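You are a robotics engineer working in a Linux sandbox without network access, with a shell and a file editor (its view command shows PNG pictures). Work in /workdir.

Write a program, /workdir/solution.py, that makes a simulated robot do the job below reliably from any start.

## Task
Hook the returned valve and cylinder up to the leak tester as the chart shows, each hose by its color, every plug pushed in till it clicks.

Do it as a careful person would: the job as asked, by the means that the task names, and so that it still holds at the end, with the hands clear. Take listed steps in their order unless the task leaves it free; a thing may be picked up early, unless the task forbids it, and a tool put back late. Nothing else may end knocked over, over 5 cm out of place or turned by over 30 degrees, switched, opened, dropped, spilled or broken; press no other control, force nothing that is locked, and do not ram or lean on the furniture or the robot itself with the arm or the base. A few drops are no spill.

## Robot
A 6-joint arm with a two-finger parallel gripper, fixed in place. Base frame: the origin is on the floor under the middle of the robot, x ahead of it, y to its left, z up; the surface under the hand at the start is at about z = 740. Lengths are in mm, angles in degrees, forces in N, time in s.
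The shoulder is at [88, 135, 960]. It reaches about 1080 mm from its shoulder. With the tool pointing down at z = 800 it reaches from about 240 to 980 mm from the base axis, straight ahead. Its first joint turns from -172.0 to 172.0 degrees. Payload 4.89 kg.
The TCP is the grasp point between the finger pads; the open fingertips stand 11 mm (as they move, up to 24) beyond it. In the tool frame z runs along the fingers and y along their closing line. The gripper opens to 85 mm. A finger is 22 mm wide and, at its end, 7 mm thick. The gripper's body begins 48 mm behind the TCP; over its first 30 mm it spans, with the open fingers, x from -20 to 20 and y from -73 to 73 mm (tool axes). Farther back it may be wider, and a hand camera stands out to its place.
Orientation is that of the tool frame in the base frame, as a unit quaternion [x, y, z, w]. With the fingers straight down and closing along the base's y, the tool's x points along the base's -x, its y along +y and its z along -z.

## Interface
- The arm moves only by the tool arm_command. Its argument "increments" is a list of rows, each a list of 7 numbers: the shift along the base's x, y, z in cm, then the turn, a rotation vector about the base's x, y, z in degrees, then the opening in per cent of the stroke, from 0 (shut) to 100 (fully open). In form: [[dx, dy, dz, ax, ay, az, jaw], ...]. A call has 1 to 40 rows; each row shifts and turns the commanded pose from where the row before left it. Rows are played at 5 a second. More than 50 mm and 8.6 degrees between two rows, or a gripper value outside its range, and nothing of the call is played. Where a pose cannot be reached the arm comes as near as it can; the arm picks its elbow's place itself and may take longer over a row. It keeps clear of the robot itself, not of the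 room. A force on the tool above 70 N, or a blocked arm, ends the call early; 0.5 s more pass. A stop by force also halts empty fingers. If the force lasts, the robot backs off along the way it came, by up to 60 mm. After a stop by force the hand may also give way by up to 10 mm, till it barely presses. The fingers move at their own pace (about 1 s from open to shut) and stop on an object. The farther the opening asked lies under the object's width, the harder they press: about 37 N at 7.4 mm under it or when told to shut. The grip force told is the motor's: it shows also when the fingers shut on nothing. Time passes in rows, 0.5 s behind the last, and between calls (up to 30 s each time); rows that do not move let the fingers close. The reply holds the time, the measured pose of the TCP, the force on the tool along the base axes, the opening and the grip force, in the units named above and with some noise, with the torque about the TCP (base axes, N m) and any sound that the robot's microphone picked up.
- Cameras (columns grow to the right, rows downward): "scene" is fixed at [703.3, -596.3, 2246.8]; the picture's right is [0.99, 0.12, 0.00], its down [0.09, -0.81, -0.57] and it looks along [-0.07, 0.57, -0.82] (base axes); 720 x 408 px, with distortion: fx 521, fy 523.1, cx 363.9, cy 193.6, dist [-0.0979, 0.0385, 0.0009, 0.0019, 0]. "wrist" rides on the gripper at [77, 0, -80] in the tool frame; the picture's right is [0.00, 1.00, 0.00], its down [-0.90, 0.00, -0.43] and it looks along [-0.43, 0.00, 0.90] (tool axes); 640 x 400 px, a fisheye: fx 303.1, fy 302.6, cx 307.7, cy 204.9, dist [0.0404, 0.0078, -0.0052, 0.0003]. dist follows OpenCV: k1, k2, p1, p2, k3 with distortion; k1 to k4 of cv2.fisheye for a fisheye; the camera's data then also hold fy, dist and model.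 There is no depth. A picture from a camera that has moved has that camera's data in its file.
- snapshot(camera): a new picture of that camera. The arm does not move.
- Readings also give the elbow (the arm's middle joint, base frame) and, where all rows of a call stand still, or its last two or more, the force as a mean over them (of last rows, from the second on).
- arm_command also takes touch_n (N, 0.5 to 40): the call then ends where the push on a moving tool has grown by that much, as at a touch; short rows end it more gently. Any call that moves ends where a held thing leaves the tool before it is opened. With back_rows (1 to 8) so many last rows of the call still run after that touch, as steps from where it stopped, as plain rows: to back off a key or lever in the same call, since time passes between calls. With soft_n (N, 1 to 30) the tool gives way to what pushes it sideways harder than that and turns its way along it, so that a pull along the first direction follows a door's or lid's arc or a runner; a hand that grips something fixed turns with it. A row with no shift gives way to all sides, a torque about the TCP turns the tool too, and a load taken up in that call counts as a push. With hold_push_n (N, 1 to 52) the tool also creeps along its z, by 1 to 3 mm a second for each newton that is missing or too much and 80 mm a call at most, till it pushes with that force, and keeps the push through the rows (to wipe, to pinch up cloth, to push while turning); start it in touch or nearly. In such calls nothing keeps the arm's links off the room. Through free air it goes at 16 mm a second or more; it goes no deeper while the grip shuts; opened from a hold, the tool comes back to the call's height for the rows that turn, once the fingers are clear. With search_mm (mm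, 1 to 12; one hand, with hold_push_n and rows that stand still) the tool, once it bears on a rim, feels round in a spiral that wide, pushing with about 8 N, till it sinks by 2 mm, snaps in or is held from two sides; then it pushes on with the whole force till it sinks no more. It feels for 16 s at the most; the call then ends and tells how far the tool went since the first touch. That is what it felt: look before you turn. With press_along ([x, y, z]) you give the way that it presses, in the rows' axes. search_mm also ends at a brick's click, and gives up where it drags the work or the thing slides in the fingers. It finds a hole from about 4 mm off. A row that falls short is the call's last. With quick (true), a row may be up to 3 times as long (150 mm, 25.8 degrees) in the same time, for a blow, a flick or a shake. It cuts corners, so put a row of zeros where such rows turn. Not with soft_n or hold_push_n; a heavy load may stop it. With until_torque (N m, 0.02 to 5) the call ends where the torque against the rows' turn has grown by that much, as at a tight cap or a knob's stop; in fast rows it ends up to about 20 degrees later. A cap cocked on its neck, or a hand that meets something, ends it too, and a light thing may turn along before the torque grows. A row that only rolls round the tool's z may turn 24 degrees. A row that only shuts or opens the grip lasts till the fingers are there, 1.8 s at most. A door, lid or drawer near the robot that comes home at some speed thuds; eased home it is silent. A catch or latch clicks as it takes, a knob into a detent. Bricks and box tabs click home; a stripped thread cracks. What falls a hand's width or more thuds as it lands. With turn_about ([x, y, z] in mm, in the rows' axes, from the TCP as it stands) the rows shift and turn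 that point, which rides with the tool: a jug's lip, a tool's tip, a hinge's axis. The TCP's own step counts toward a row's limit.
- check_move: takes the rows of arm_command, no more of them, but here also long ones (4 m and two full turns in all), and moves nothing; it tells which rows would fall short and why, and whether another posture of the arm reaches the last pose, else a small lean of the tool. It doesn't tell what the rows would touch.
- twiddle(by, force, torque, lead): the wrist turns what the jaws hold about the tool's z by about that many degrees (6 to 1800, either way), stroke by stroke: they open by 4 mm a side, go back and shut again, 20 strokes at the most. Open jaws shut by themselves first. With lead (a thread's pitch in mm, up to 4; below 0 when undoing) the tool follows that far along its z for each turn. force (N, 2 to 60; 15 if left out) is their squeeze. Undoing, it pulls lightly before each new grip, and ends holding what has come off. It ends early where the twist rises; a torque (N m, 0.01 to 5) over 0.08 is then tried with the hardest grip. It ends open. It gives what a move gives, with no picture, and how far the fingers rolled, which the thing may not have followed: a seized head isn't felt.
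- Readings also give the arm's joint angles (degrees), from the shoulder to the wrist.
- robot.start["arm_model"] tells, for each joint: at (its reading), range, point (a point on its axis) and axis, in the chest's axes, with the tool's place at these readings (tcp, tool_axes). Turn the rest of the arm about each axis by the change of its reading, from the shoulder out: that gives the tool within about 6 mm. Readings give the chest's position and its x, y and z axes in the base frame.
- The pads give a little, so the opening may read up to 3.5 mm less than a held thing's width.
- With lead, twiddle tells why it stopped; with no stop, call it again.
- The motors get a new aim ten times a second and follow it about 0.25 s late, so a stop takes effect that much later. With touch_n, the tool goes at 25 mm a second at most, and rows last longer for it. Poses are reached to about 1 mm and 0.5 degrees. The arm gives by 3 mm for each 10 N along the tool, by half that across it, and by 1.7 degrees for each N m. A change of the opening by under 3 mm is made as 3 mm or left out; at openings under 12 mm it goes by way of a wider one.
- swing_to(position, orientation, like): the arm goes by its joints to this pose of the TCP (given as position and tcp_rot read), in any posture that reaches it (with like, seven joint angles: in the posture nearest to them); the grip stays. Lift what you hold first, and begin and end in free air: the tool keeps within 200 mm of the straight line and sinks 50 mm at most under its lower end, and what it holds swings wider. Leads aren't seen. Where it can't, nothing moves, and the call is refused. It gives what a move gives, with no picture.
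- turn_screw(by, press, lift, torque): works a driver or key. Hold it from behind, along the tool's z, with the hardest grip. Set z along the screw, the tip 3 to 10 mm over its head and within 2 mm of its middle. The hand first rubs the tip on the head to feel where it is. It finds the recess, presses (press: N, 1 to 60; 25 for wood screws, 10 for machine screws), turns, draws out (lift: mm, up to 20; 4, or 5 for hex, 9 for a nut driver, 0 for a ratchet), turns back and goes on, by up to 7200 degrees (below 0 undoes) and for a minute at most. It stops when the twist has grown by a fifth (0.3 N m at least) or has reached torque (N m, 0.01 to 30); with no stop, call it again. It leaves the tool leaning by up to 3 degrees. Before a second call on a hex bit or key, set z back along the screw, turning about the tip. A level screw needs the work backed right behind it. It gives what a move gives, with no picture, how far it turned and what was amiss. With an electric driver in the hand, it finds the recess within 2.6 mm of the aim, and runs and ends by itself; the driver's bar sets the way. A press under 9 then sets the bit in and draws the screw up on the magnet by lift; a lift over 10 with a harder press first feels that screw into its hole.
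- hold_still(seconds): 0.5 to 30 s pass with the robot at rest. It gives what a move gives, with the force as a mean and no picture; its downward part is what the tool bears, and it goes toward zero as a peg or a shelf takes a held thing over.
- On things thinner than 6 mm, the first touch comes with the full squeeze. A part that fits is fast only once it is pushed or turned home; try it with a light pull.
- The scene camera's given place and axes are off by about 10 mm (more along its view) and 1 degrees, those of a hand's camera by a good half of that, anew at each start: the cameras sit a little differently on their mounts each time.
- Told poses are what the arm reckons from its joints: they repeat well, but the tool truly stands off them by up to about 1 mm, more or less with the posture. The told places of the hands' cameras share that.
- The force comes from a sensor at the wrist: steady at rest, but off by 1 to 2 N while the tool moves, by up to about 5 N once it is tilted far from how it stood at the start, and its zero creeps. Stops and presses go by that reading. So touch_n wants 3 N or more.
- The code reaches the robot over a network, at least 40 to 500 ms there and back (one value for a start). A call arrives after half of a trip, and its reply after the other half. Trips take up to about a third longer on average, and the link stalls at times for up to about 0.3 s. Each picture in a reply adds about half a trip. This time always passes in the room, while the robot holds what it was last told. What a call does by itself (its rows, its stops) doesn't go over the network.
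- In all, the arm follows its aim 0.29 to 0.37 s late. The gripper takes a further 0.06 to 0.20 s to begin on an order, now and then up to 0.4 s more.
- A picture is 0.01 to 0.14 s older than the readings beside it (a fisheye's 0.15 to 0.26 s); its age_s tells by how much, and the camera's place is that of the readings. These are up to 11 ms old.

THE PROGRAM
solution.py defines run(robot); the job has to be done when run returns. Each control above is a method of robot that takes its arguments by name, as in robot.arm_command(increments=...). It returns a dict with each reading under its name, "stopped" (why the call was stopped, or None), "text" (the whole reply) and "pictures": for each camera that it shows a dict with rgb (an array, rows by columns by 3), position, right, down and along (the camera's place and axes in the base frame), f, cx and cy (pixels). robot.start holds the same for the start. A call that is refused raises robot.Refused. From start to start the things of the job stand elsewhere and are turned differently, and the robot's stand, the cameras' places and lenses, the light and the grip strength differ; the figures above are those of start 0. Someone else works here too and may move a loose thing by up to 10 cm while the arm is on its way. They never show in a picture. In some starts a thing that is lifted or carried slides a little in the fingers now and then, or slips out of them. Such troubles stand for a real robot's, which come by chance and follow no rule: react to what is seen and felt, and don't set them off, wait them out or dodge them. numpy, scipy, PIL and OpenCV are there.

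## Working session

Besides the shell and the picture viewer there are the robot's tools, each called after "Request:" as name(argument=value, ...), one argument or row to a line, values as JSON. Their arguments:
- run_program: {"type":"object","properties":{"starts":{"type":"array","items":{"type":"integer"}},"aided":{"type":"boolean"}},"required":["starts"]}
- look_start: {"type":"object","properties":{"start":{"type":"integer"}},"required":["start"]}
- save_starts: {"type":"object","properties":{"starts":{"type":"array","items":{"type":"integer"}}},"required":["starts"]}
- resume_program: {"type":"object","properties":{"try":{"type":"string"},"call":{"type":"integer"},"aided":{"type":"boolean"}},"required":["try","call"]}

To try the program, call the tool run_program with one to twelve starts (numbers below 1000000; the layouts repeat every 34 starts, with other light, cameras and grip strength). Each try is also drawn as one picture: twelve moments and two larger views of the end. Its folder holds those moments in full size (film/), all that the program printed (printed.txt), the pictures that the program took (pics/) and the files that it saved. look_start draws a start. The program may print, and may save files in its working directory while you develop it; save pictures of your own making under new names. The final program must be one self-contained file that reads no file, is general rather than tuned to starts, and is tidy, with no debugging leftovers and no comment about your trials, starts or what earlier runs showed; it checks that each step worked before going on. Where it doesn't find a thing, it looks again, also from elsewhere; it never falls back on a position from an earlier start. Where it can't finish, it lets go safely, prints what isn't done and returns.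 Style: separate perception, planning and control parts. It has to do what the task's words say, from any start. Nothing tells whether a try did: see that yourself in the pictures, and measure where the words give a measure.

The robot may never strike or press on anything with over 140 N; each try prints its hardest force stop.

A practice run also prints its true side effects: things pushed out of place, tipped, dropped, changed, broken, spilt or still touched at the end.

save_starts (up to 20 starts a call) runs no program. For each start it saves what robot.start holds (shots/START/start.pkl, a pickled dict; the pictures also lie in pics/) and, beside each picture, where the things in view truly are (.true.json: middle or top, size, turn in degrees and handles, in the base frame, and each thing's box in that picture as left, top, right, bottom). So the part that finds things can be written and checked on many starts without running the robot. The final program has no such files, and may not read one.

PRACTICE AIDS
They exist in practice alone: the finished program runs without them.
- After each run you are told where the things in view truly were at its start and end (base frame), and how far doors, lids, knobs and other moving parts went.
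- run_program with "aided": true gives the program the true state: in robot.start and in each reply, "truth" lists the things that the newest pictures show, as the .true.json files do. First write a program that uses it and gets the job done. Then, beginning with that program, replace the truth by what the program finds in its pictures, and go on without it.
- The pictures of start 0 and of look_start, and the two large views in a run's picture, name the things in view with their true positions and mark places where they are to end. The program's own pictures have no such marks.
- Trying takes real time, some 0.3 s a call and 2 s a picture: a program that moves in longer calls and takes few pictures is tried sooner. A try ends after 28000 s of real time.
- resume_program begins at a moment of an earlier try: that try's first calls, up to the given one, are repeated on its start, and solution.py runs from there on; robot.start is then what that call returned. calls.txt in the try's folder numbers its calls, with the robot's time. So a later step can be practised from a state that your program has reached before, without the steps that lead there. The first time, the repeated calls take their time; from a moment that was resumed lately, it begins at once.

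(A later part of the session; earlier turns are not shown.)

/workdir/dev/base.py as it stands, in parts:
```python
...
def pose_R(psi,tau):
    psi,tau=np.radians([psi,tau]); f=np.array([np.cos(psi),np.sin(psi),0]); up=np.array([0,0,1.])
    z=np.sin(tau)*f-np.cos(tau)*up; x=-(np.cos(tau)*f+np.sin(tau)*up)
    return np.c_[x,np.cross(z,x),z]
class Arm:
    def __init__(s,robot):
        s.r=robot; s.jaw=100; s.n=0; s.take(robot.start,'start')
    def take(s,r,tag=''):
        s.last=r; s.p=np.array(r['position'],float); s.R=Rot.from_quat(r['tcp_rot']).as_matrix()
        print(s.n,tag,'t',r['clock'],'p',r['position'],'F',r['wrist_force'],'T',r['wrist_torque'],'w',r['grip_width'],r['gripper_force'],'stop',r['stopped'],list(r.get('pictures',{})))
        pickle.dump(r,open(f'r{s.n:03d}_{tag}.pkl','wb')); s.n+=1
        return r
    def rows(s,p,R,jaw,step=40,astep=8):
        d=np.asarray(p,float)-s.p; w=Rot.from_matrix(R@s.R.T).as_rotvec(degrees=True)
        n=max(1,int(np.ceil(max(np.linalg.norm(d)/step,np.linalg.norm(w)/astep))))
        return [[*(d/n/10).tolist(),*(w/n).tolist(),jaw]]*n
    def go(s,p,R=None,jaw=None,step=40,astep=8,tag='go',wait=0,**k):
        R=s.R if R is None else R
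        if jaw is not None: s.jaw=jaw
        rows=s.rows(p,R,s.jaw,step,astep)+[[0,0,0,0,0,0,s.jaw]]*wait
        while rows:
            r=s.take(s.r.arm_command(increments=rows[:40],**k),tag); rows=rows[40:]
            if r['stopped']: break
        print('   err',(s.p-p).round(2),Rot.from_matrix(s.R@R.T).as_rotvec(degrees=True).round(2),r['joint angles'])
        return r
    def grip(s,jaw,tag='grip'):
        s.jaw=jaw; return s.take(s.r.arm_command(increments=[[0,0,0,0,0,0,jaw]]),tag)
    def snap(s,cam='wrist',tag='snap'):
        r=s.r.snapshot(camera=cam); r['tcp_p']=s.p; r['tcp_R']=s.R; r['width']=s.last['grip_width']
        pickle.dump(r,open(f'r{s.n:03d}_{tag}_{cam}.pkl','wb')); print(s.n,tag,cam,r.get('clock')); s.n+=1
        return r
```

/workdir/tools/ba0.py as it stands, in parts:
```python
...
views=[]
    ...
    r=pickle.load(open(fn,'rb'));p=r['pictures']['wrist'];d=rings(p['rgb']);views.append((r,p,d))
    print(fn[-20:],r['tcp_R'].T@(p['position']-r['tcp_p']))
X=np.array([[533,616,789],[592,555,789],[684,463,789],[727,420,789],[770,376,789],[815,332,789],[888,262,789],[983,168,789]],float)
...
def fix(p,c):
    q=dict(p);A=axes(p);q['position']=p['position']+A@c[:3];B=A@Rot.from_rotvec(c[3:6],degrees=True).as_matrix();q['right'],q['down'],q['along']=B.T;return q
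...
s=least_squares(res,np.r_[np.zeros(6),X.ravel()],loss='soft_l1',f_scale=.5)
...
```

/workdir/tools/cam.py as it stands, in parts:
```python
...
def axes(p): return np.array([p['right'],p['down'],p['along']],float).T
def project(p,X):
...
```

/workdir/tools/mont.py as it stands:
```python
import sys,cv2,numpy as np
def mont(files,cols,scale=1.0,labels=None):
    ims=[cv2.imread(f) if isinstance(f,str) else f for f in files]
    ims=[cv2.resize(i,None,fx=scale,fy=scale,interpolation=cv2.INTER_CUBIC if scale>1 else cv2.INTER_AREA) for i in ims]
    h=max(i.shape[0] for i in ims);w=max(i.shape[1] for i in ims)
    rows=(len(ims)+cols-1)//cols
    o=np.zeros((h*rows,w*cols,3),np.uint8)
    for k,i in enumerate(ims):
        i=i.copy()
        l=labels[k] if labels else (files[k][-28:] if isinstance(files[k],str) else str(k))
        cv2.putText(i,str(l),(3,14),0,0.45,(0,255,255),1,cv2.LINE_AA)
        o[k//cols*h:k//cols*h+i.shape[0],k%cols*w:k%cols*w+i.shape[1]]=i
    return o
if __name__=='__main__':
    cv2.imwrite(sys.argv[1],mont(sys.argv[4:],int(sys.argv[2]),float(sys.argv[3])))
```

View /workdir/v/a.png

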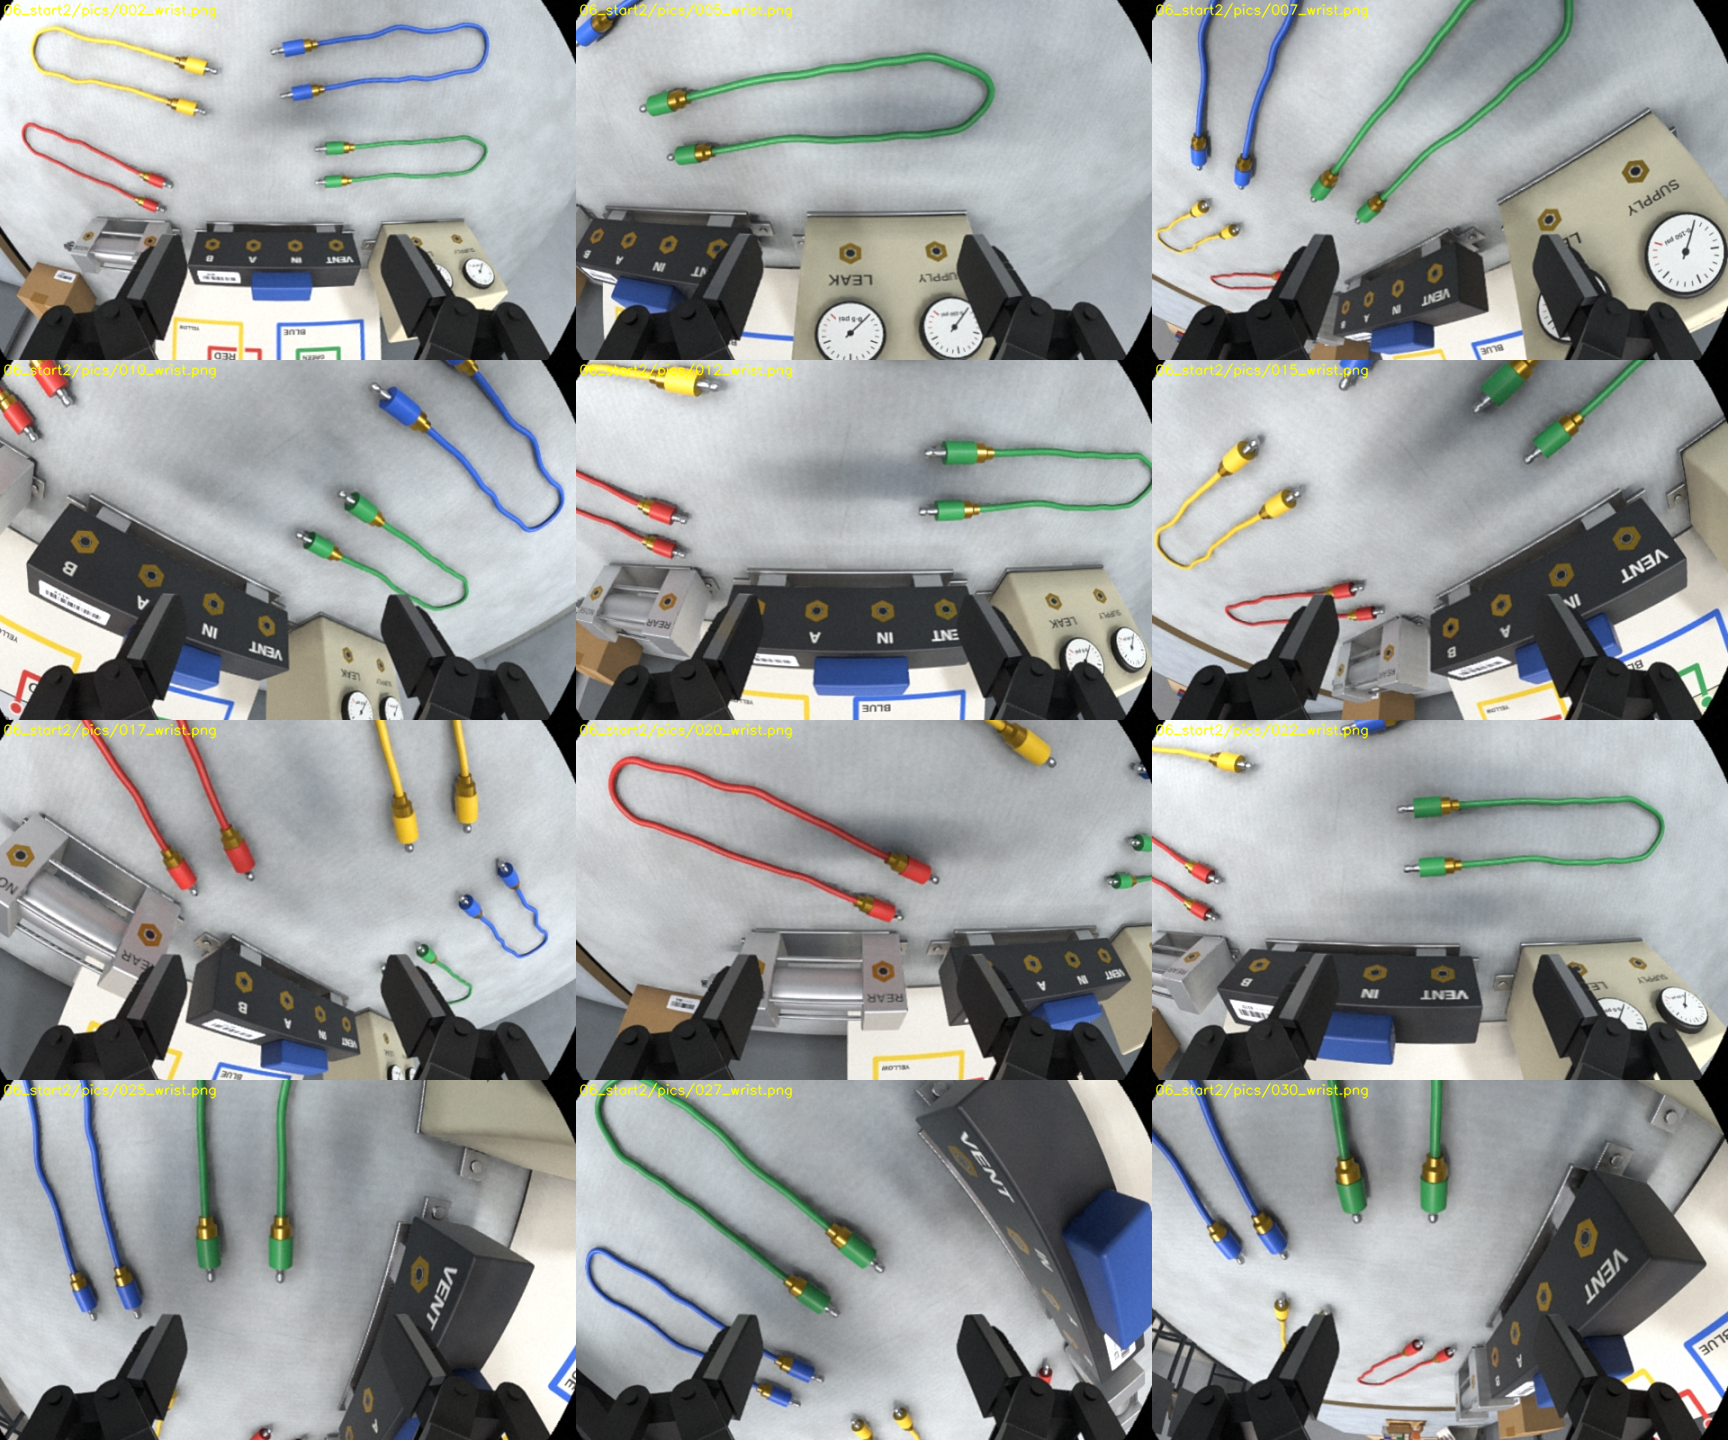

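```bash
cd /workdir; cat > /tmp/m.py <<'E'
exec(open('tools/ba0.py').read().replace('print(','(lambda *a:0)('))
from mont import mont
c=s.x[:6]
A=[];b=[]
for r,p,d in views:
    A.append(np.c_[r['tcp_R'],np.eye(3)]);b.append(p['position']-r['tcp_p'])
A=np.vstack(A);b=np.concatenate(b);x=np.linalg.lstsq(A,b,rcond=None)[0];print(x.round(2),(A@x-b).reshape(-1,3).round(2))
for r,p,d in views: print(Rot.from_matrix(r['tcp_R'].T@axes(p)).as_euler('ZYX',degrees=True).round(2))
f=np.array([1,1,0])/2**.5;l=np.array([-1,1,0])/2**.5;up=np.array([0,0,1.]);o=(P[3]+P[4])/2;o[2]=740
def rect(p,o,u,v,ur,vr,k=3,g=20):
    U,V=np.meshgrid(np.arange(*ur,1/k),np.arange(*vr,1/k))
    X=o+U[...,None]*u+V[...,None]*v
    uv=project(p,X.reshape(-1,3)).reshape(*U.shape,2).astype(np.float32)
    im=cv2.remap(p['rgb'][...,::-1],uv[...,0],uv[...,1],cv2.INTER_CUBIC); im=(255*(im/255.)**.7).astype(np.uint8)
    for x in range(ur[0],ur[1],g):
        X=(x-ur[0])*k;cv2.line(im,(X,0),(X,9999),(0,160,160));cv2.putText(im,str(x),(X,28),0,.4,(0,0,255))
    for y in range(vr[0],vr[1],g):
        Y=(y-vr[0])*k;cv2.line(im,(0,Y),(9999,Y),(0,160,160));cv2.putText(im,str(y),(0,Y),0,.4,(0,0,255))
    return im
V=lambda i:fix(views[i][1],c)
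if __name__=='__main__' and len(sys.argv)<2:
  cv2.imwrite('v/a.png',mont([rect(V(1),o,-l,-up,(-380,-120),(-180,20)),rect(V(8),o,-l,-up,(-380,-120),(-180,20)),rect(V(4),o,-l,-up,(-140,140),(-180,20)),rect(V(7),o,-l,-up,(140,400),(-180,20)),
   rect(V(8),np.array([630,390,748.5]),-l,-f,(-40,40),(-25,25),10,5),rect(V(9),np.array([630,390,748.5]),-l,-f,(-40,40),(-25,25),10,5)],2))
E
python3 /tmp/m.py
```

```text
[ 7.703e+01 -5.000e-02 -7.949e+01  9.200e-01 -4.000e-01  2.800e-01] [[-0.35  0.35  0.07]
 [ 0.13  0.22 -0.22]
 [ 0.03 -0.13  0.07]
 [ 0.03  0.   -0.04]
 [-0.1  -0.13  0.12]
 [-0.07 -0.01 -0.03]
 [ 0.03 -0.02  0.03]
 [ 0.18 -0.21  0.11]
 [ 0.01 -0.04 -0.01]
 [ 0.03 -0.2   0.3 ]
 [-0.01  0.11 -0.21]
 [ 0.11  0.07 -0.19]]
[ 9.008e+01 -4.000e-02 -2.554e+01]
[ 9.009e+01 -4.000e-02 -2.553e+01]
[ 9.003e+01  2.000e-02 -2.557e+01]
[ 90.08  -0.1  -25.45]
[ 89.96  -0.12 -25.45]
[ 9.002e+01 -2.000e-02 -2.554e+01]
[ 9.007e+01 -1.000e-02 -2.544e+01]
[ 90.05  -0.1  -25.52]
[ 9.003e+01 -9.000e-02 -2.555e+01]
[ 9.008e+01  8.000e-02 -2.549e+01]
[ 8.998e+01  8.000e-02 -2.551e+01]
[ 9.002e+01  1.000e-02 -2.543e+01]
```

View /workdir/v/a.png

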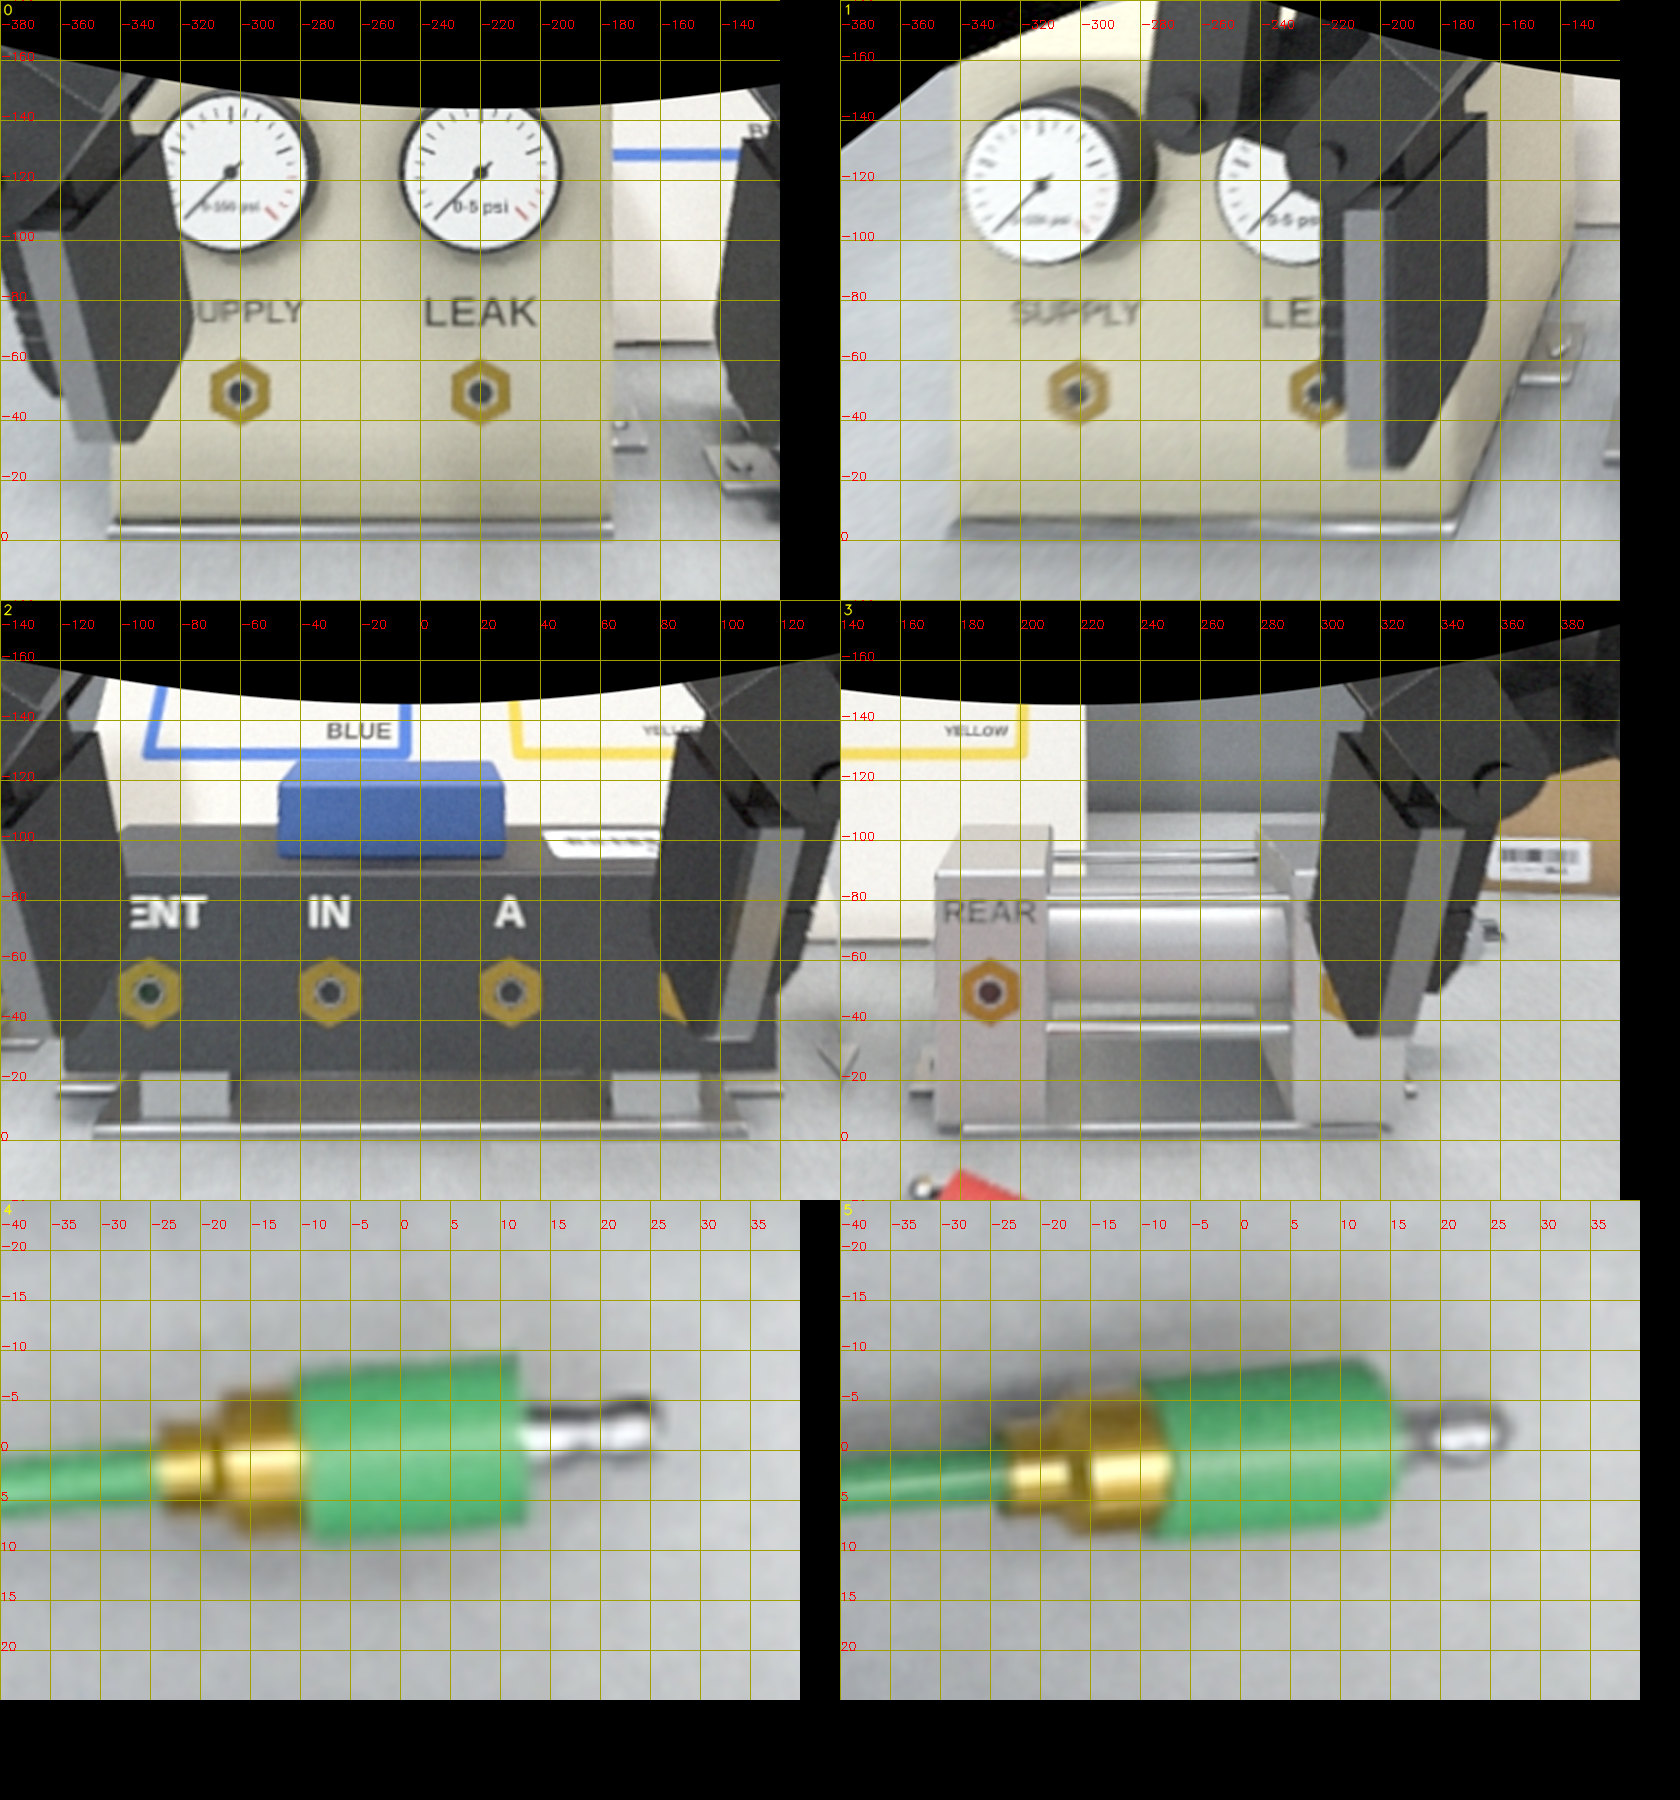

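```bash
cd /workdir; cat dev/base.py > solution.py; cat >> solution.py <<'E'
def dirv(d): return np.array([np.cos(np.radians(d)),np.sin(np.radians(d)),0])
up=np.array([0,0,1.]); OFF=np.array([.92,-.4,.28])
def tr(r):
    for t in r.get('truth',[]):
        if t['name']=='green hose plug': print('     ',t['centre'],t['tilt'])
def run(robot):
    a=Arm(robot)
    G=np.array([630,390,748.5])+dirv(-40.7)*(1.3-2)+dirv(45)*(-.3)-OFF
    R=pose_R(-40.7,30); p=G-21.7*R[:,2]
    a.go(p+40*up,R,jaw=42,wait=2); a.snap()
    a.go(p,R,step=10,wait=2); a.snap()
    a.grip(0); tr(a.snap())
    a.go(p+70*up,R,step=15,wait=2); tr(a.snap())
    port=np.array([591.4,547.5,789.8])-OFF; f=dirv(45); R=pose_R(45,30)
    at=lambda gap: port-f*(27+gap)-21.7*R[:,2]
    a.go(at(50)+20*up,R,step=20,astep=6,wait=2); tr(a.snap()); a.snap('scene')
    a.go(at(8),R,step=10,wait=2); a.go(at(8),R,wait=2); tr(a.snap())
    for g in range(2,-22,-2):
        r=a.go(at(g),R,step=2,wait=2,tag=f'in{g}'); F=np.array(r['wrist_force'])
        print('  gap',((port-a.p-21.7*R[:,2])@f-27).round(1),'F',F@f,[l for l in r['text'].split('\n') if l.split(':')[0] not in r])
        if abs(F@f)>40: break
    tr(a.snap()); a.snap('scene')
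E
```

```text
(no output)
```

Request:
resume_program(
  try="006_start2",
  call=23,
  aided=true,
)

```text
start 2: the program ran to its end; ended at 81 s after 28 calls; force stops 0; side effects: leak green hose b is still touched; picture: runs/007_start2/film.png
truly, at the start (base frame, mm): blue air hose middle [444.0, 322.0, 744.0]; blue hose plug middle [549.0, 224.0, 748.0], turned 73.0 degrees; blue hose plug middle [578.0, 268.0, 748.0], turned -146.0 degrees; green air hose middle [505.0, 461.0, 744.0]; green hose plug middle [596.0, 350.0, 748.0], turned -166.0 degrees; green hose plug middle [630.0, 390.0, 748.0], turned -174.0 degrees; red air hose middle [876.0, 87.0, 744.0]; red hose plug middle [807.0, 213.0, 748.0], turned 167.0 degrees; red hose plug middle [856.0, 229.0, 748.0], turned 37.0 degrees; yellow air hose middle [723.0, 44.0, 744.0]; yellow hose plug middle [638.0, 160.0, 748.0], turned 172.0 degrees; yellow hose plug middle [685.0, 183.0, 748.0], turned 155.0 degrees
truly, at the end (base frame, mm): blue air hose middle [443.0, 319.0, 744.0]; blue hose plug middle [549.0, 224.0, 748.0], turned 69.0 degrees; blue hose plug middle [578.0, 268.0, 748.0], turned -152.0 degrees; green air hose middle [458.0, 435.0, 755.0]; green hose plug middle [592.0, 364.0, 749.0], turned -101.0 degrees; green hose plug middle [582.0, 540.0, 789.0], turned -67.0 degrees; red air hose middle [876.0, 87.0, 744.0]; red hose plug middle [807.0, 213.0, 748.0], turned 167.0 degrees; red hose plug middle [856.0, 229.0, 748.0], turned 37.0 degrees; yellow air hose middle [723.0, 44.0, 744.0]; yellow hose plug middle [638.0, 160.0, 748.0], turned 172.0 degrees; yellow hose plug middle [685.0, 183.0, 748.0], turned 155.0 degrees; hook-up chart middle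 [910.0, 539.0, 873.0], turned -45.0 degrees
73.8, 84.2, -10.1]
  gap 0.2 F -0.07071067811865475 []
17 in-2 t 65.1 p [565.1, 522.7, 808.7] F [-1.1, -0.4, 0.3] T [0.02, -0.01, 0.04] w 16.8 31.7 stop None []
   err [-0.03  0.15  0.39] [ 0.13 -0.06  0.07] [33.4, 40.0, 0.0, 104.0, 173.5, 84.2, -10.2]
  gap -2.1 F -1.0606601717798214 []
18 in-4 t 66.6 p [566.0, 523.3, 808.4] F [-4.1, -1.5, 2.0] T [0.03, -0.05, 0.03] w 16.8 31.5 stop None []
   err [-0.54 -0.66  0.09] [0.06 0.03 0.18] [33.3, 40.1, 0.0, 103.8, 173.4, 84.1, -10.2]
  gap -3.1 F -3.9597979746446663 []
19 in-6 t 68.3 p [566.8, 524.7, 808.9] F [-6.5, -4.2, 2.3] T [-0.01, 0.01, 0.07] w 16.8 31.8 stop None []
   err [-1.16 -0.68  0.59] [-0.15  0.48 -0.19] [33.4, 40.1, 0.0, 103.2, 172.2, 84.2, -9.8]
  gap -4.7 F -7.566042558696059 []
20 in-8 t 70.0 p [569.2, 526.6, 807.9] F [-7.9, -4.8, 3.5] T [0.0, 0.05, 0.1] w 16.8 31.5 stop None []
   err [-0.17 -0.19 -0.41] [-0.1  -0.16  0.12] [33.5, 40.5, 0.0, 102.8, 172.8, 84.4, -10.2]
  gap -7.7 F -8.980256121069154 []
21 in-10 t 71.7 p [569.7, 527.1, 807.8] F [-12.0, -10.1, 2.8] T [-0.12, 0.15, 0.07] w 16.8 32.0 stop None []
   err [-1.09 -1.11 -0.51] [-0.49  0.19  0.07] [33.6, 40.6, 0.0, 102.5, 172.1, 84.5, -10.1]
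  gap -8.4 F -15.6270598642227 []
22 in-12 t 73.4 p [570.0, 527.6, 808.2] F [-17.6, -13.8, 3.2] T [-0.28, 0.3, 0.11] w 16.8 32.0 stop None []
   err [-2.2  -2.02 -0.11] [-0.08  0.39 -0.3 ] [33.6, 40.6, 0.0, 102.3, 172.0, 84.4, -9.6]
  gap -9.0 F -22.203152929257595 []
23 in-14 t 75.4 p [573.2, 530.1, 807.8] F [-21.2, -17.4, 2.6] T [-0.23, 0.34, 0.07] w 16.8 31.5 stop None []
   err [-0.42 -0.94 -0.51] [-0.12  0.46  0.19] [33.5, 41.0, 0.0, 101.7, 171.6, 84.0, -10.2]
  gap -13.0 F -27.294321753800734 []
24 in-16 t 77.1 p [575.1, 532.9, 807.9] F [-19.4, -18.5, 1.4] T [-0.15, 0.39, 0.07] w 16.8 31.9 stop None []
   err [ 0.07  0.45 -0.41] [-0.07 -0.15  0.01] [33.8, 41.4, 0.0, 101.2, 172.1, 84.6, -9.8]
  gap -16.4 F -26.799347006970148 []
25 in-18 t 78.6 p [575.1, 532.9, 807.9] F [-22.2, -20.1, 1.7] T [-0.18, 0.37, 0.09] w 16.8 31.8 stop None []
   err [-1.34 -0.96 -0.41] [-0.18 -0.19 -0.01] [33.8, 41.4, 0.0, 101.2, 172.1, 84.6, -9.9]
  gap -16.4 F -29.91061684419096 []
26 in-20 t 80.3 p [575.3, 533.1, 808.2] F [-31.9, -27.8, 2.0] T [-0.46, 0.23, 0.03] w 16.8 31.7 stop None []
   err [-2.56 -2.18 -0.11] [-0.73  0.48  0.03] [33.8, 41.3, 0.0, 100.7, 170.7, 84.7, -9.9]
  gap -16.7 F -42.214274836836886 []
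27 snap wrist None
      [592.0, 364.0, 749.0] 90
      [582.0, 540.0, 789.0] 92
28 snap scene None
```

```bash
cd /workdir; R=$(ls -d runs/* | tail -1); cat $R/printed.txt; ls $R/pics
```

```text
0 start t 39.9 p [628.9, 390.2, 850.7] F [-0.5, 0.6, 0.3] T [-0.09, -0.08, -0.02] w 85.3 0.1 stop None []
1 go t 41.6 p [621.2, 398.2, 806.7] F [-1.0, 0.1, 0.2] T [-0.02, -0.14, 0.05] w 35.6 0.1 stop None []
   err [ 1.09  0.48 -0.31] [ 0.06  0.07 -0.11] [33.9, 41.3, 0.0, 93.8, 143.7, 118.7, 72.5]
2 snap wrist None
3 go t 44.2 p [619.4, 397.3, 767.5] F [-1.1, 0.2, 0.5] T [-0.02, -0.14, 0.05] w 35.6 0.0 stop None []
   err [-0.71 -0.42  0.49] [ 0.06  0.07 -0.11] [33.9, 45.0, 0.0, 94.4, 148.1, 118.7, 72.5]
4 snap wrist None
5 grip t 46.5 p [619.5, 397.3, 767.5] F [-0.9, 0.3, 0.1] T [-0.04, -0.14, 0.03] w 16.8 31.5 stop None []
6 snap wrist None
      [596.0, 350.0, 748.0] 90
      [629.0, 389.0, 748.0] 90
7 go t 49.3 p [620.2, 398.1, 837.0] F [-1.1, 0.4, -0.5] T [-0.09, -0.18, 0.01] w 16.8 31.7 stop None []
   err [ 0.09  0.38 -0.01] [ 0.06  0.07 -0.11] [33.9, 38.4, 0.0, 93.4, 140.4, 118.8, 72.5]
8 snap wrist None
      [595.0, 348.0, 749.0] 90
      [630.0, 390.0, 818.0] 90
9 go t 54.1 p [528.8, 484.6, 827.8] F [0.4, -0.3, -0.1] T [0.05, 0.02, 0.05] w 16.8 31.6 stop None []
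   err [ 0.44 -1.18 -0.51] [ 0.17 -0.44  0.05] [32.2, 33.4, 0.0, 113.5, 176.7, 83.6, -11.2]
10 snap wrist None
      [567.0, 370.0, 749.0] 90
      [538.0, 494.0, 809.0] 91
11 snap scene None
12 go t 57.3 p [558.4, 516.0, 808.2] F [0.0, -0.7, -0.3] T [0.06, -0.01, 0.05] w 16.8 31.8 stop None []
   err [ 0.34  0.52 -0.11] [-0.14  0.27  0.57] [33.1, 39.2, 0.0, 105.6, 173.9, 83.8, -10.8]
13 go t 58.9 p [557.8, 515.6, 808.2] F [-0.1, -0.3, -0.5] T [0.03, -0.03, 0.03] w 16.8 32.0 stop None []
   err [-0.26  0.12 -0.11] [-0.   -0.09 -0.33] [33.3, 39.2, 0.0, 105.8, 174.6, 84.4, -9.8]
14 snap wrist None
      [577.0, 369.0, 749.0] 90
      [567.0, 525.0, 789.0] 90
15 in2 t 61.6 p [562.8, 519.2, 808.5] F [-0.1, -0.1, -0.1] T [0.0, -0.02, 0.01] w 16.8 31.6 stop None []
   err [ 0.5  -0.52  0.19] [ 0.13 -0.06  0.07] [33.2, 39.6, 0.0, 104.8, 173.9, 84.1, -10.3]
  gap 2.0 F -0.1414213562373095 []
16 in0 t 63.4 p [563.0, 521.6, 808.6] F [0.3, -0.4, -0.4] T [0.04, 0.02, 0.05] w 16.8 32.2 stop None []
   err [-0.72  0.46  0.29] [ 0.13 -0.06  0.07] [33.4, 39.8, 0.0, 104.4, 173.8, 84.2, -10.1]
  gap 0.2 F -0.07071067811865475 []
17 in-2 t 65.1 p [565.1, 522.7, 808.7] F [-1.1, -0.4, 0.3] T [0.02, -0.01, 0.04] w 16.8 31.7 stop None []
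   err [-0.03  0.15  0.39] [ 0.13 -0.06  0.07] [33.4, 40.0, 0.0, 104.0, 173.5, 84.2, -10.2]
  gap -2.1 F -1.0606601717798214 []
18 in-4 t 66.6 p [566.0, 523.3, 808.4] F [-4.1, -1.5, 2.0] T [0.03, -0.05, 0.03] w 16.8 31.5 stop None []
   err [-0.54 -0.66  0.09] [0.06 0.03 0.18] [33.3, 40.1, 0.0, 103.8, 173.4, 84.1, -10.2]
  gap -3.1 F -3.9597979746446663 []
19 in-6 t 68.3 p [566.8, 524.7, 808.9] F [-6.5, -4.2, 2.3] T [-0.01, 0.01, 0.07] w 16.8 31.8 stop None []
   err [-1.16 -0.68  0.59] [-0.15  0.48 -0.19] [33.4, 40.1, 0.0, 103.2, 172.2, 84.2, -9.8]
  gap -4.7 F -7.566042558696059 []
20 in-8 t 70.0 p [569.2, 526.6, 807.9] F [-7.9, -4.8, 3.5] T [0.0, 0.05, 0.1] w 16.8 31.5 stop None []
   err [-0.17 -0.19 -0.41] [-0.1  -0.16  0.12] [33.5, 40.5, 0.0, 102.8, 172.8, 84.4, -10.2]
  gap -7.7 F -8.980256121069154 []
21 in-10 t 71.7 p [569.7, 527.1, 807.8] F [-12.0, -10.1, 2.8] T [-0.12, 0.15, 0.07] w 16.8 32.0 stop None []
   err [-1.09 -1.11 -0.51] [-0.49  0.19  0.07] [33.6, 40.6, 0.0, 102.5, 172.1, 84.5, -10.1]
  gap -8.4 F -15.6270598642227 []
22 in-12 t 73.4 p [570.0, 527.6, 808.2] F [-17.6, -13.8, 3.2] T [-0.28, 0.3, 0.11] w 16.8 32.0 stop None []
   err [-2.2  -2.02 -0.11] [-0.08  0.39 -0.3 ] [33.6, 40.6, 0.0, 102.3, 172.0, 84.4, -9.6]
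  gap -9.0 F -22.203152929257595 []
23 in-14 t 75.4 p [573.2, 530.1, 807.8] F [-21.2, -17.4, 2.6] T [-0.23, 0.34, 0.07] w 16.8 31.5 stop None []
   err [-0.42 -0.94 -0.51] [-0.12  0.46  0.19] [33.5, 41.0, 0.0, 101.7, 171.6, 84.0, -10.2]
  gap -13.0 F -27.294321753800734 []
24 in-16 t 77.1 p [575.1, 532.9, 807.9] F [-19.4, -18.5, 1.4] T [-0.15, 0.39, 0.07] w 16.8 31.9 stop None []
   err [ 0.07  0.45 -0.41] [-0.07 -0.15  0.01] [33.8, 41.4, 0.0, 101.2, 172.1, 84.6, -9.8]
  gap -16.4 F -26.799347006970148 []
25 in-18 t 78.6 p [575.1, 532.9, 807.9] F [-22.2, -20.1, 1.7] T [-0.18, 0.37, 0.09] w 16.8 31.8 stop None []
   err [-1.34 -0.96 -0.41] [-0.18 -0.19 -0.01] [33.8, 41.4, 0.0, 101.2, 172.1, 84.6, -9.9]
  gap -16.4 F -29.91061684419096 []
26 in-20 t 80.3 p [575.3, 533.1, 808.2] F [-31.9, -27.8, 2.0] T [-0.46, 0.23, 0.03] w 16.8 31.7 stop None []
   err [-2.56 -2.18 -0.11] [-0.73  0.48  0.03] [33.8, 41.3, 0.0, 100.7, 170.7, 84.7, -9.9]
  gap -16.7 F -42.214274836836886 []
27 snap wrist None
      [592.0, 364.0, 749.0] 90
      [582.0, 540.0, 789.0] 92
28 snap scene None
032_wrist.json
032_wrist.png
034_wrist.json
034_wrist.png
037_wrist.json
037_wrist.png
039_wrist.json
039_wrist.png
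042_wrist.json
042_wrist.png
043_scene.json
043_scene.png
046_wrist.json
046_wrist.png
063_wrist.json
063_wrist.png
064_scene.json
064_scene.png
```

```bash
cd /workdir; R=$(ls -d runs/* | tail -1); python3 tools/mont.py v/a.png 2 1.1 $R/pics/0{34,37,39,42,43,46,63,64}*.png; python3 -c "
import pickle,glob
for f in sorted(glob.glob('$R/r0[12]*in*.pkl'))[6:]:
    r=pickle.load(open(f,'rb'));print(f,[(k,v) for k,v in r.items() if k not in ('text','truth','pictures','chest axes','chest position','elbow','joint angles','tcp_rot','wrist_force','wrist_torque','position')])
"
```

```text
runs/007_start2/r021_in-10.pkl [('stopped', None), ('clock', 71.7), ('mean force', [-11.78, -9.52, 2.94]), ('grip_width', 16.8), ('gripper_force', 32.0), ("joints allow a turn about the tool's z of", [180.0, -160.0])]
runs/007_start2/r022_in-12.pkl [('stopped', None), ('clock', 73.4), ('mean force', [-17.12, -14.2, 2.71]), ('grip_width', 16.8), ('gripper_force', 32.0), ("joints allow a turn about the tool's z of", [180.0, -160.0])]
runs/007_start2/r023_in-14.pkl [('stopped', None), ('clock', 75.4), ('mean force', [-21.33, -17.44, 2.87]), ('grip_width', 16.8), ('gripper_force', 31.5), ("joints allow a turn about the tool's z of", [180.0, -160.0])]
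runs/007_start2/r024_in-16.pkl [('stopped', None), ('clock', 77.1), ('mean force', [-19.47, -18.05, 1.39]), ('grip_width', 16.8), ('gripper_force', 31.9), ("joints allow a turn about the tool's z of", [180.0, -160.0]), ('heard', 'snap')]
runs/007_start2/r025_in-18.pkl [('stopped', None), ('clock', 78.6), ('mean force', [-22.43, -20.03, 1.88]), ('grip_width', 16.8), ('gripper_force', 31.8), ("joints allow a turn about the tool's z of", [180.0, -160.0])]
runs/007_start2/r026_in-20.pkl [('stopped', None), ('clock', 80.3), ('mean force', [-31.64, -27.63, 2.19]), ('grip_width', 16.8), ('gripper_force', 31.7), ("joints allow a turn about the tool's z of", [180.0, -160.0])]
```

View /workdir/v/a.png

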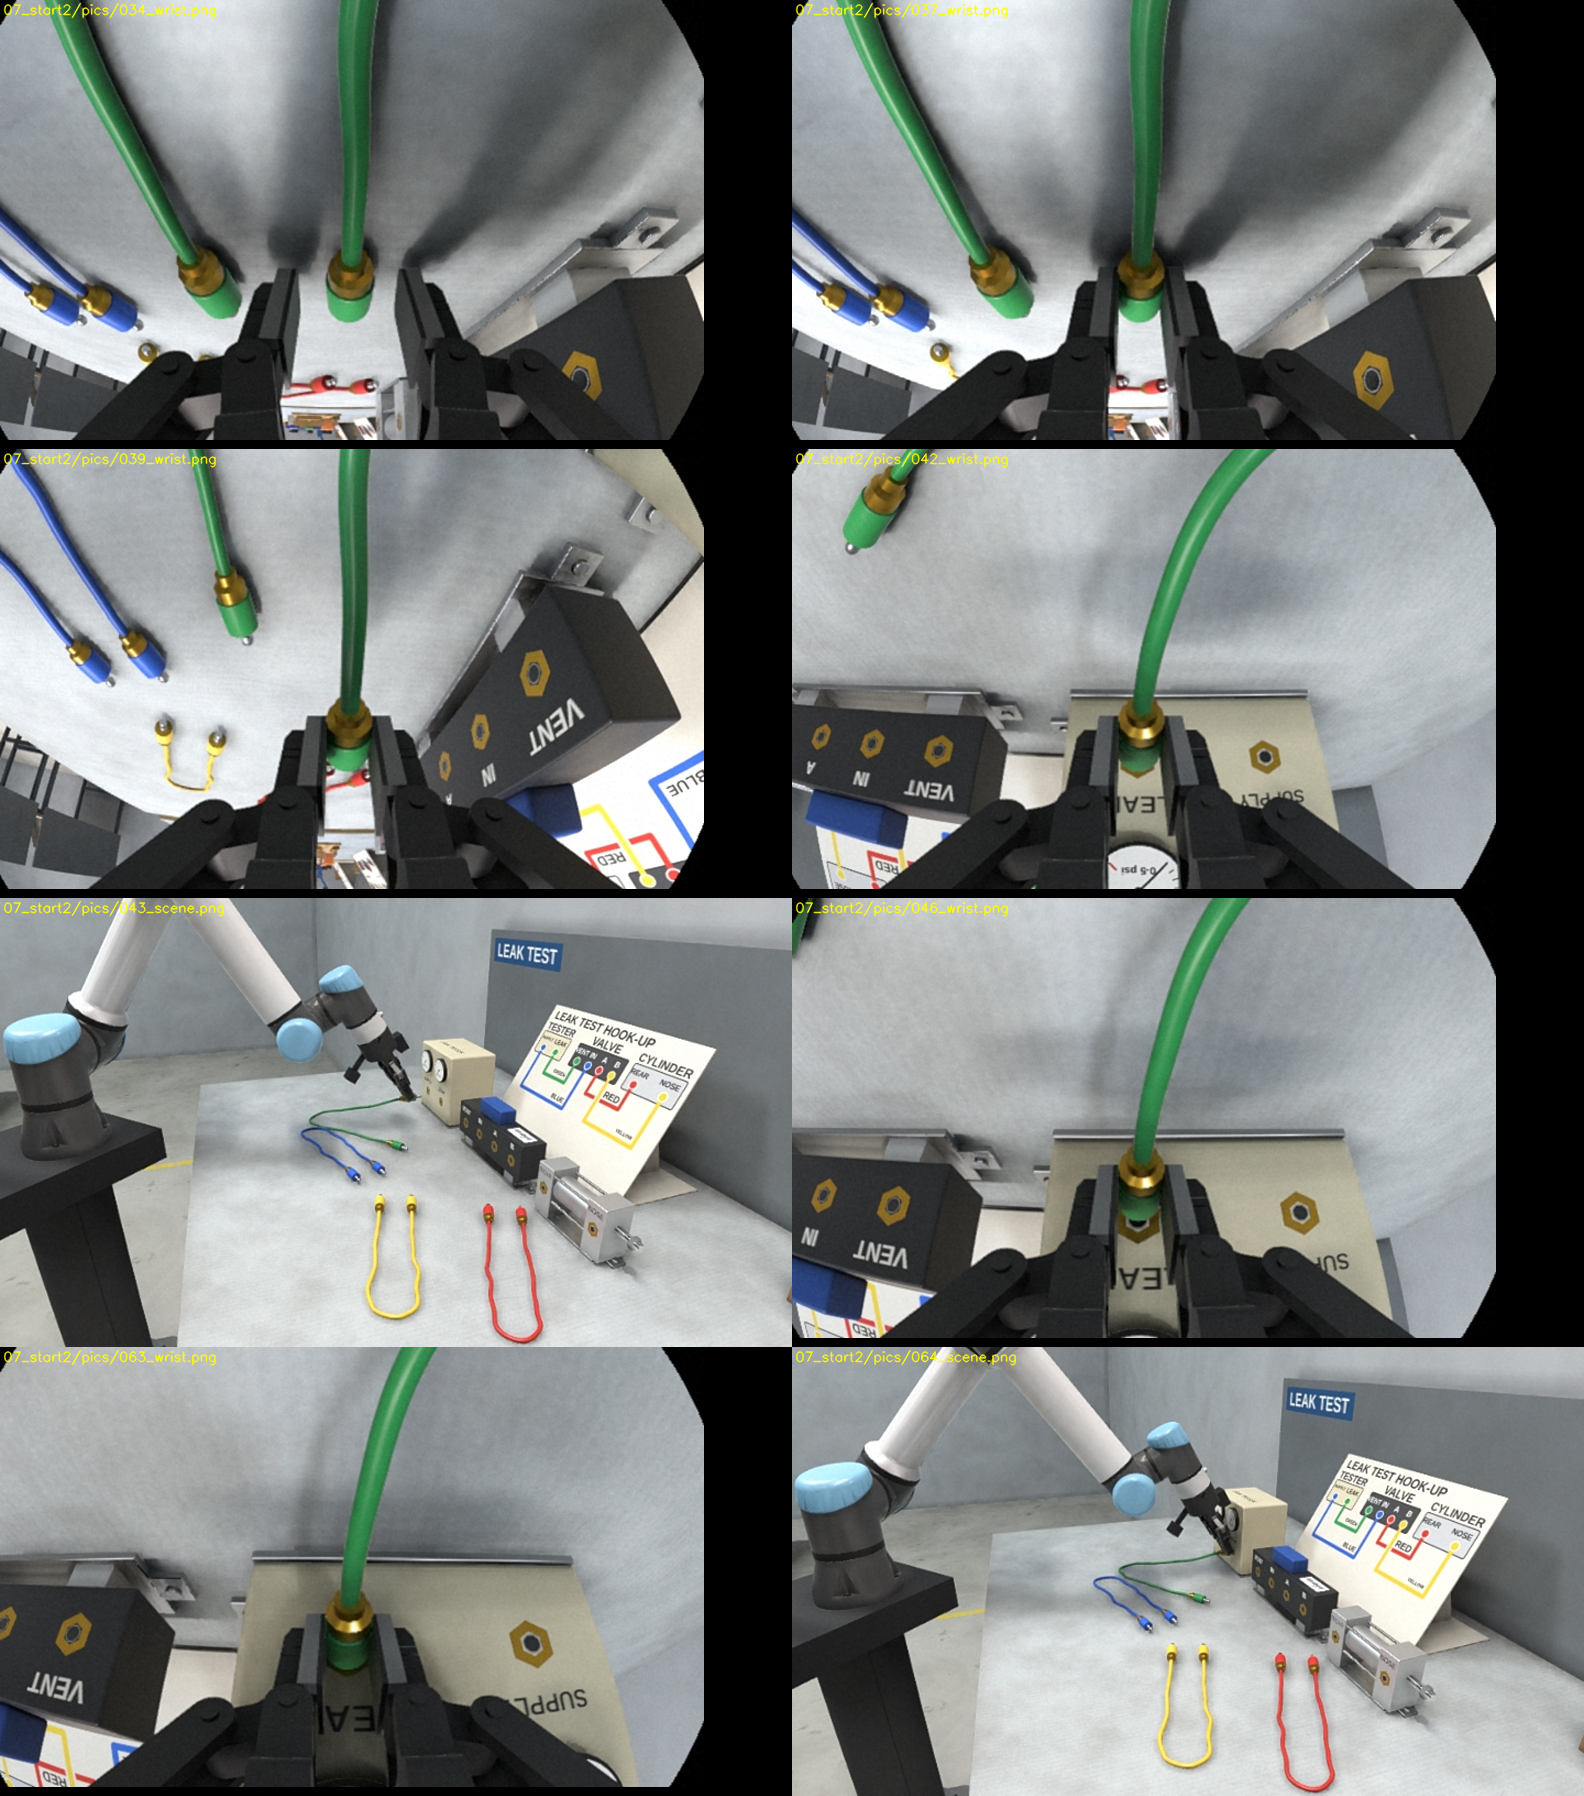

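```bash
cd /workdir; sed -n 20,42p runs/007_start2/calls.txt; sed -i 's/^        print(s.n,tag,.t.,r/        if s.v: print(s.n,tag,r.get("heard",""),"t",r/; s/^        print(.   err/        if s.v: print('"'"'   err/; s/^class Arm:/class Arm:\n    v=True/' dev/base.py; cat dev/base.py > solution.py; cat >> solution.py <<'E'
def dirv(d): return np.array([np.cos(np.radians(d)),np.sin(np.radians(d)),0])
up=np.array([0,0,1.]); OFF=np.array([.92,-.4,.28])
def run(robot):
    Arm.v=False
    a=Arm(robot); a.jaw=0
    port=np.array([591.4,547.5,789.8])-OFF; f=dirv(45); l=dirv(135)
    for dl,dz,yaw,pit in [(0,0,0,0),(1.5,0,0,0),(-1.5,0,0,0),(2.5,0,0,0),(-2.5,0,0,0),(4,0,0,0),(-4,0,0,0),(0,2,0,0),(0,-2,0,0),(0,3.5,0,0),(0,-3.5,0,0),(0,5,0,0),(0,-5,0,0),(0,0,6,0),(0,0,12,0),(0,0,0,6),(0,0,0,12)]:
        R=pose_R(45+yaw,30+pit); ax=R@pose_R(45,30).T@f
        at=lambda gap: port-f*gap-27*ax-21.7*R[:,2]+dl*l+dz*up
        a.go(at(6),R,step=10,wait=1); a.go(at(3),R,wait=2); F0=np.array(a.last['mean force']); out=''
        for g in (-3,-6,-9):
            r=a.go(at(g),R,step=2,wait=3); F=np.array(r['mean force'])-F0; e=a.p-at(0)
            out+=f" | d {e@f:.1f} {e@l:.1f} {e[2]:.1f} F {F@f:.1f} {F@l:.1f} {F[2]:.1f} {r.get('heard','')}"
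            if abs(F@f)>16: break
        a.go(at(6),R,step=4,wait=1); r=a.snap()
        print((dl,dz,yaw,pit),out,[(np.round(np.array(t['centre'])-OFF-at(6)-21.7*R[:,2],1).tolist(),t['tilt']) for t in r['truth'] if t['name']=='green hose plug' and t['centre'][2]>770])
E
```

```text
20 33.9 s snapshot
21 36.7 s arm_command
22 37.0 s snapshot
23 39.9 s arm_command
24 41.6 s arm_command
25 41.9 s snapshot
26 44.2 s arm_command
27 44.6 s snapshot
28 46.5 s arm_command
29 46.8 s snapshot
30 49.3 s arm_command
31 49.6 s snapshot
32 54.1 s arm_command
33 54.4 s snapshot
34 54.8 s snapshot
35 57.3 s arm_command
36 58.9 s arm_command
37 59.2 s snapshot
38 61.6 s arm_command
39 63.4 s arm_command
40 65.1 s arm_command
41 66.6 s arm_command
42 68.3 s arm_command
```

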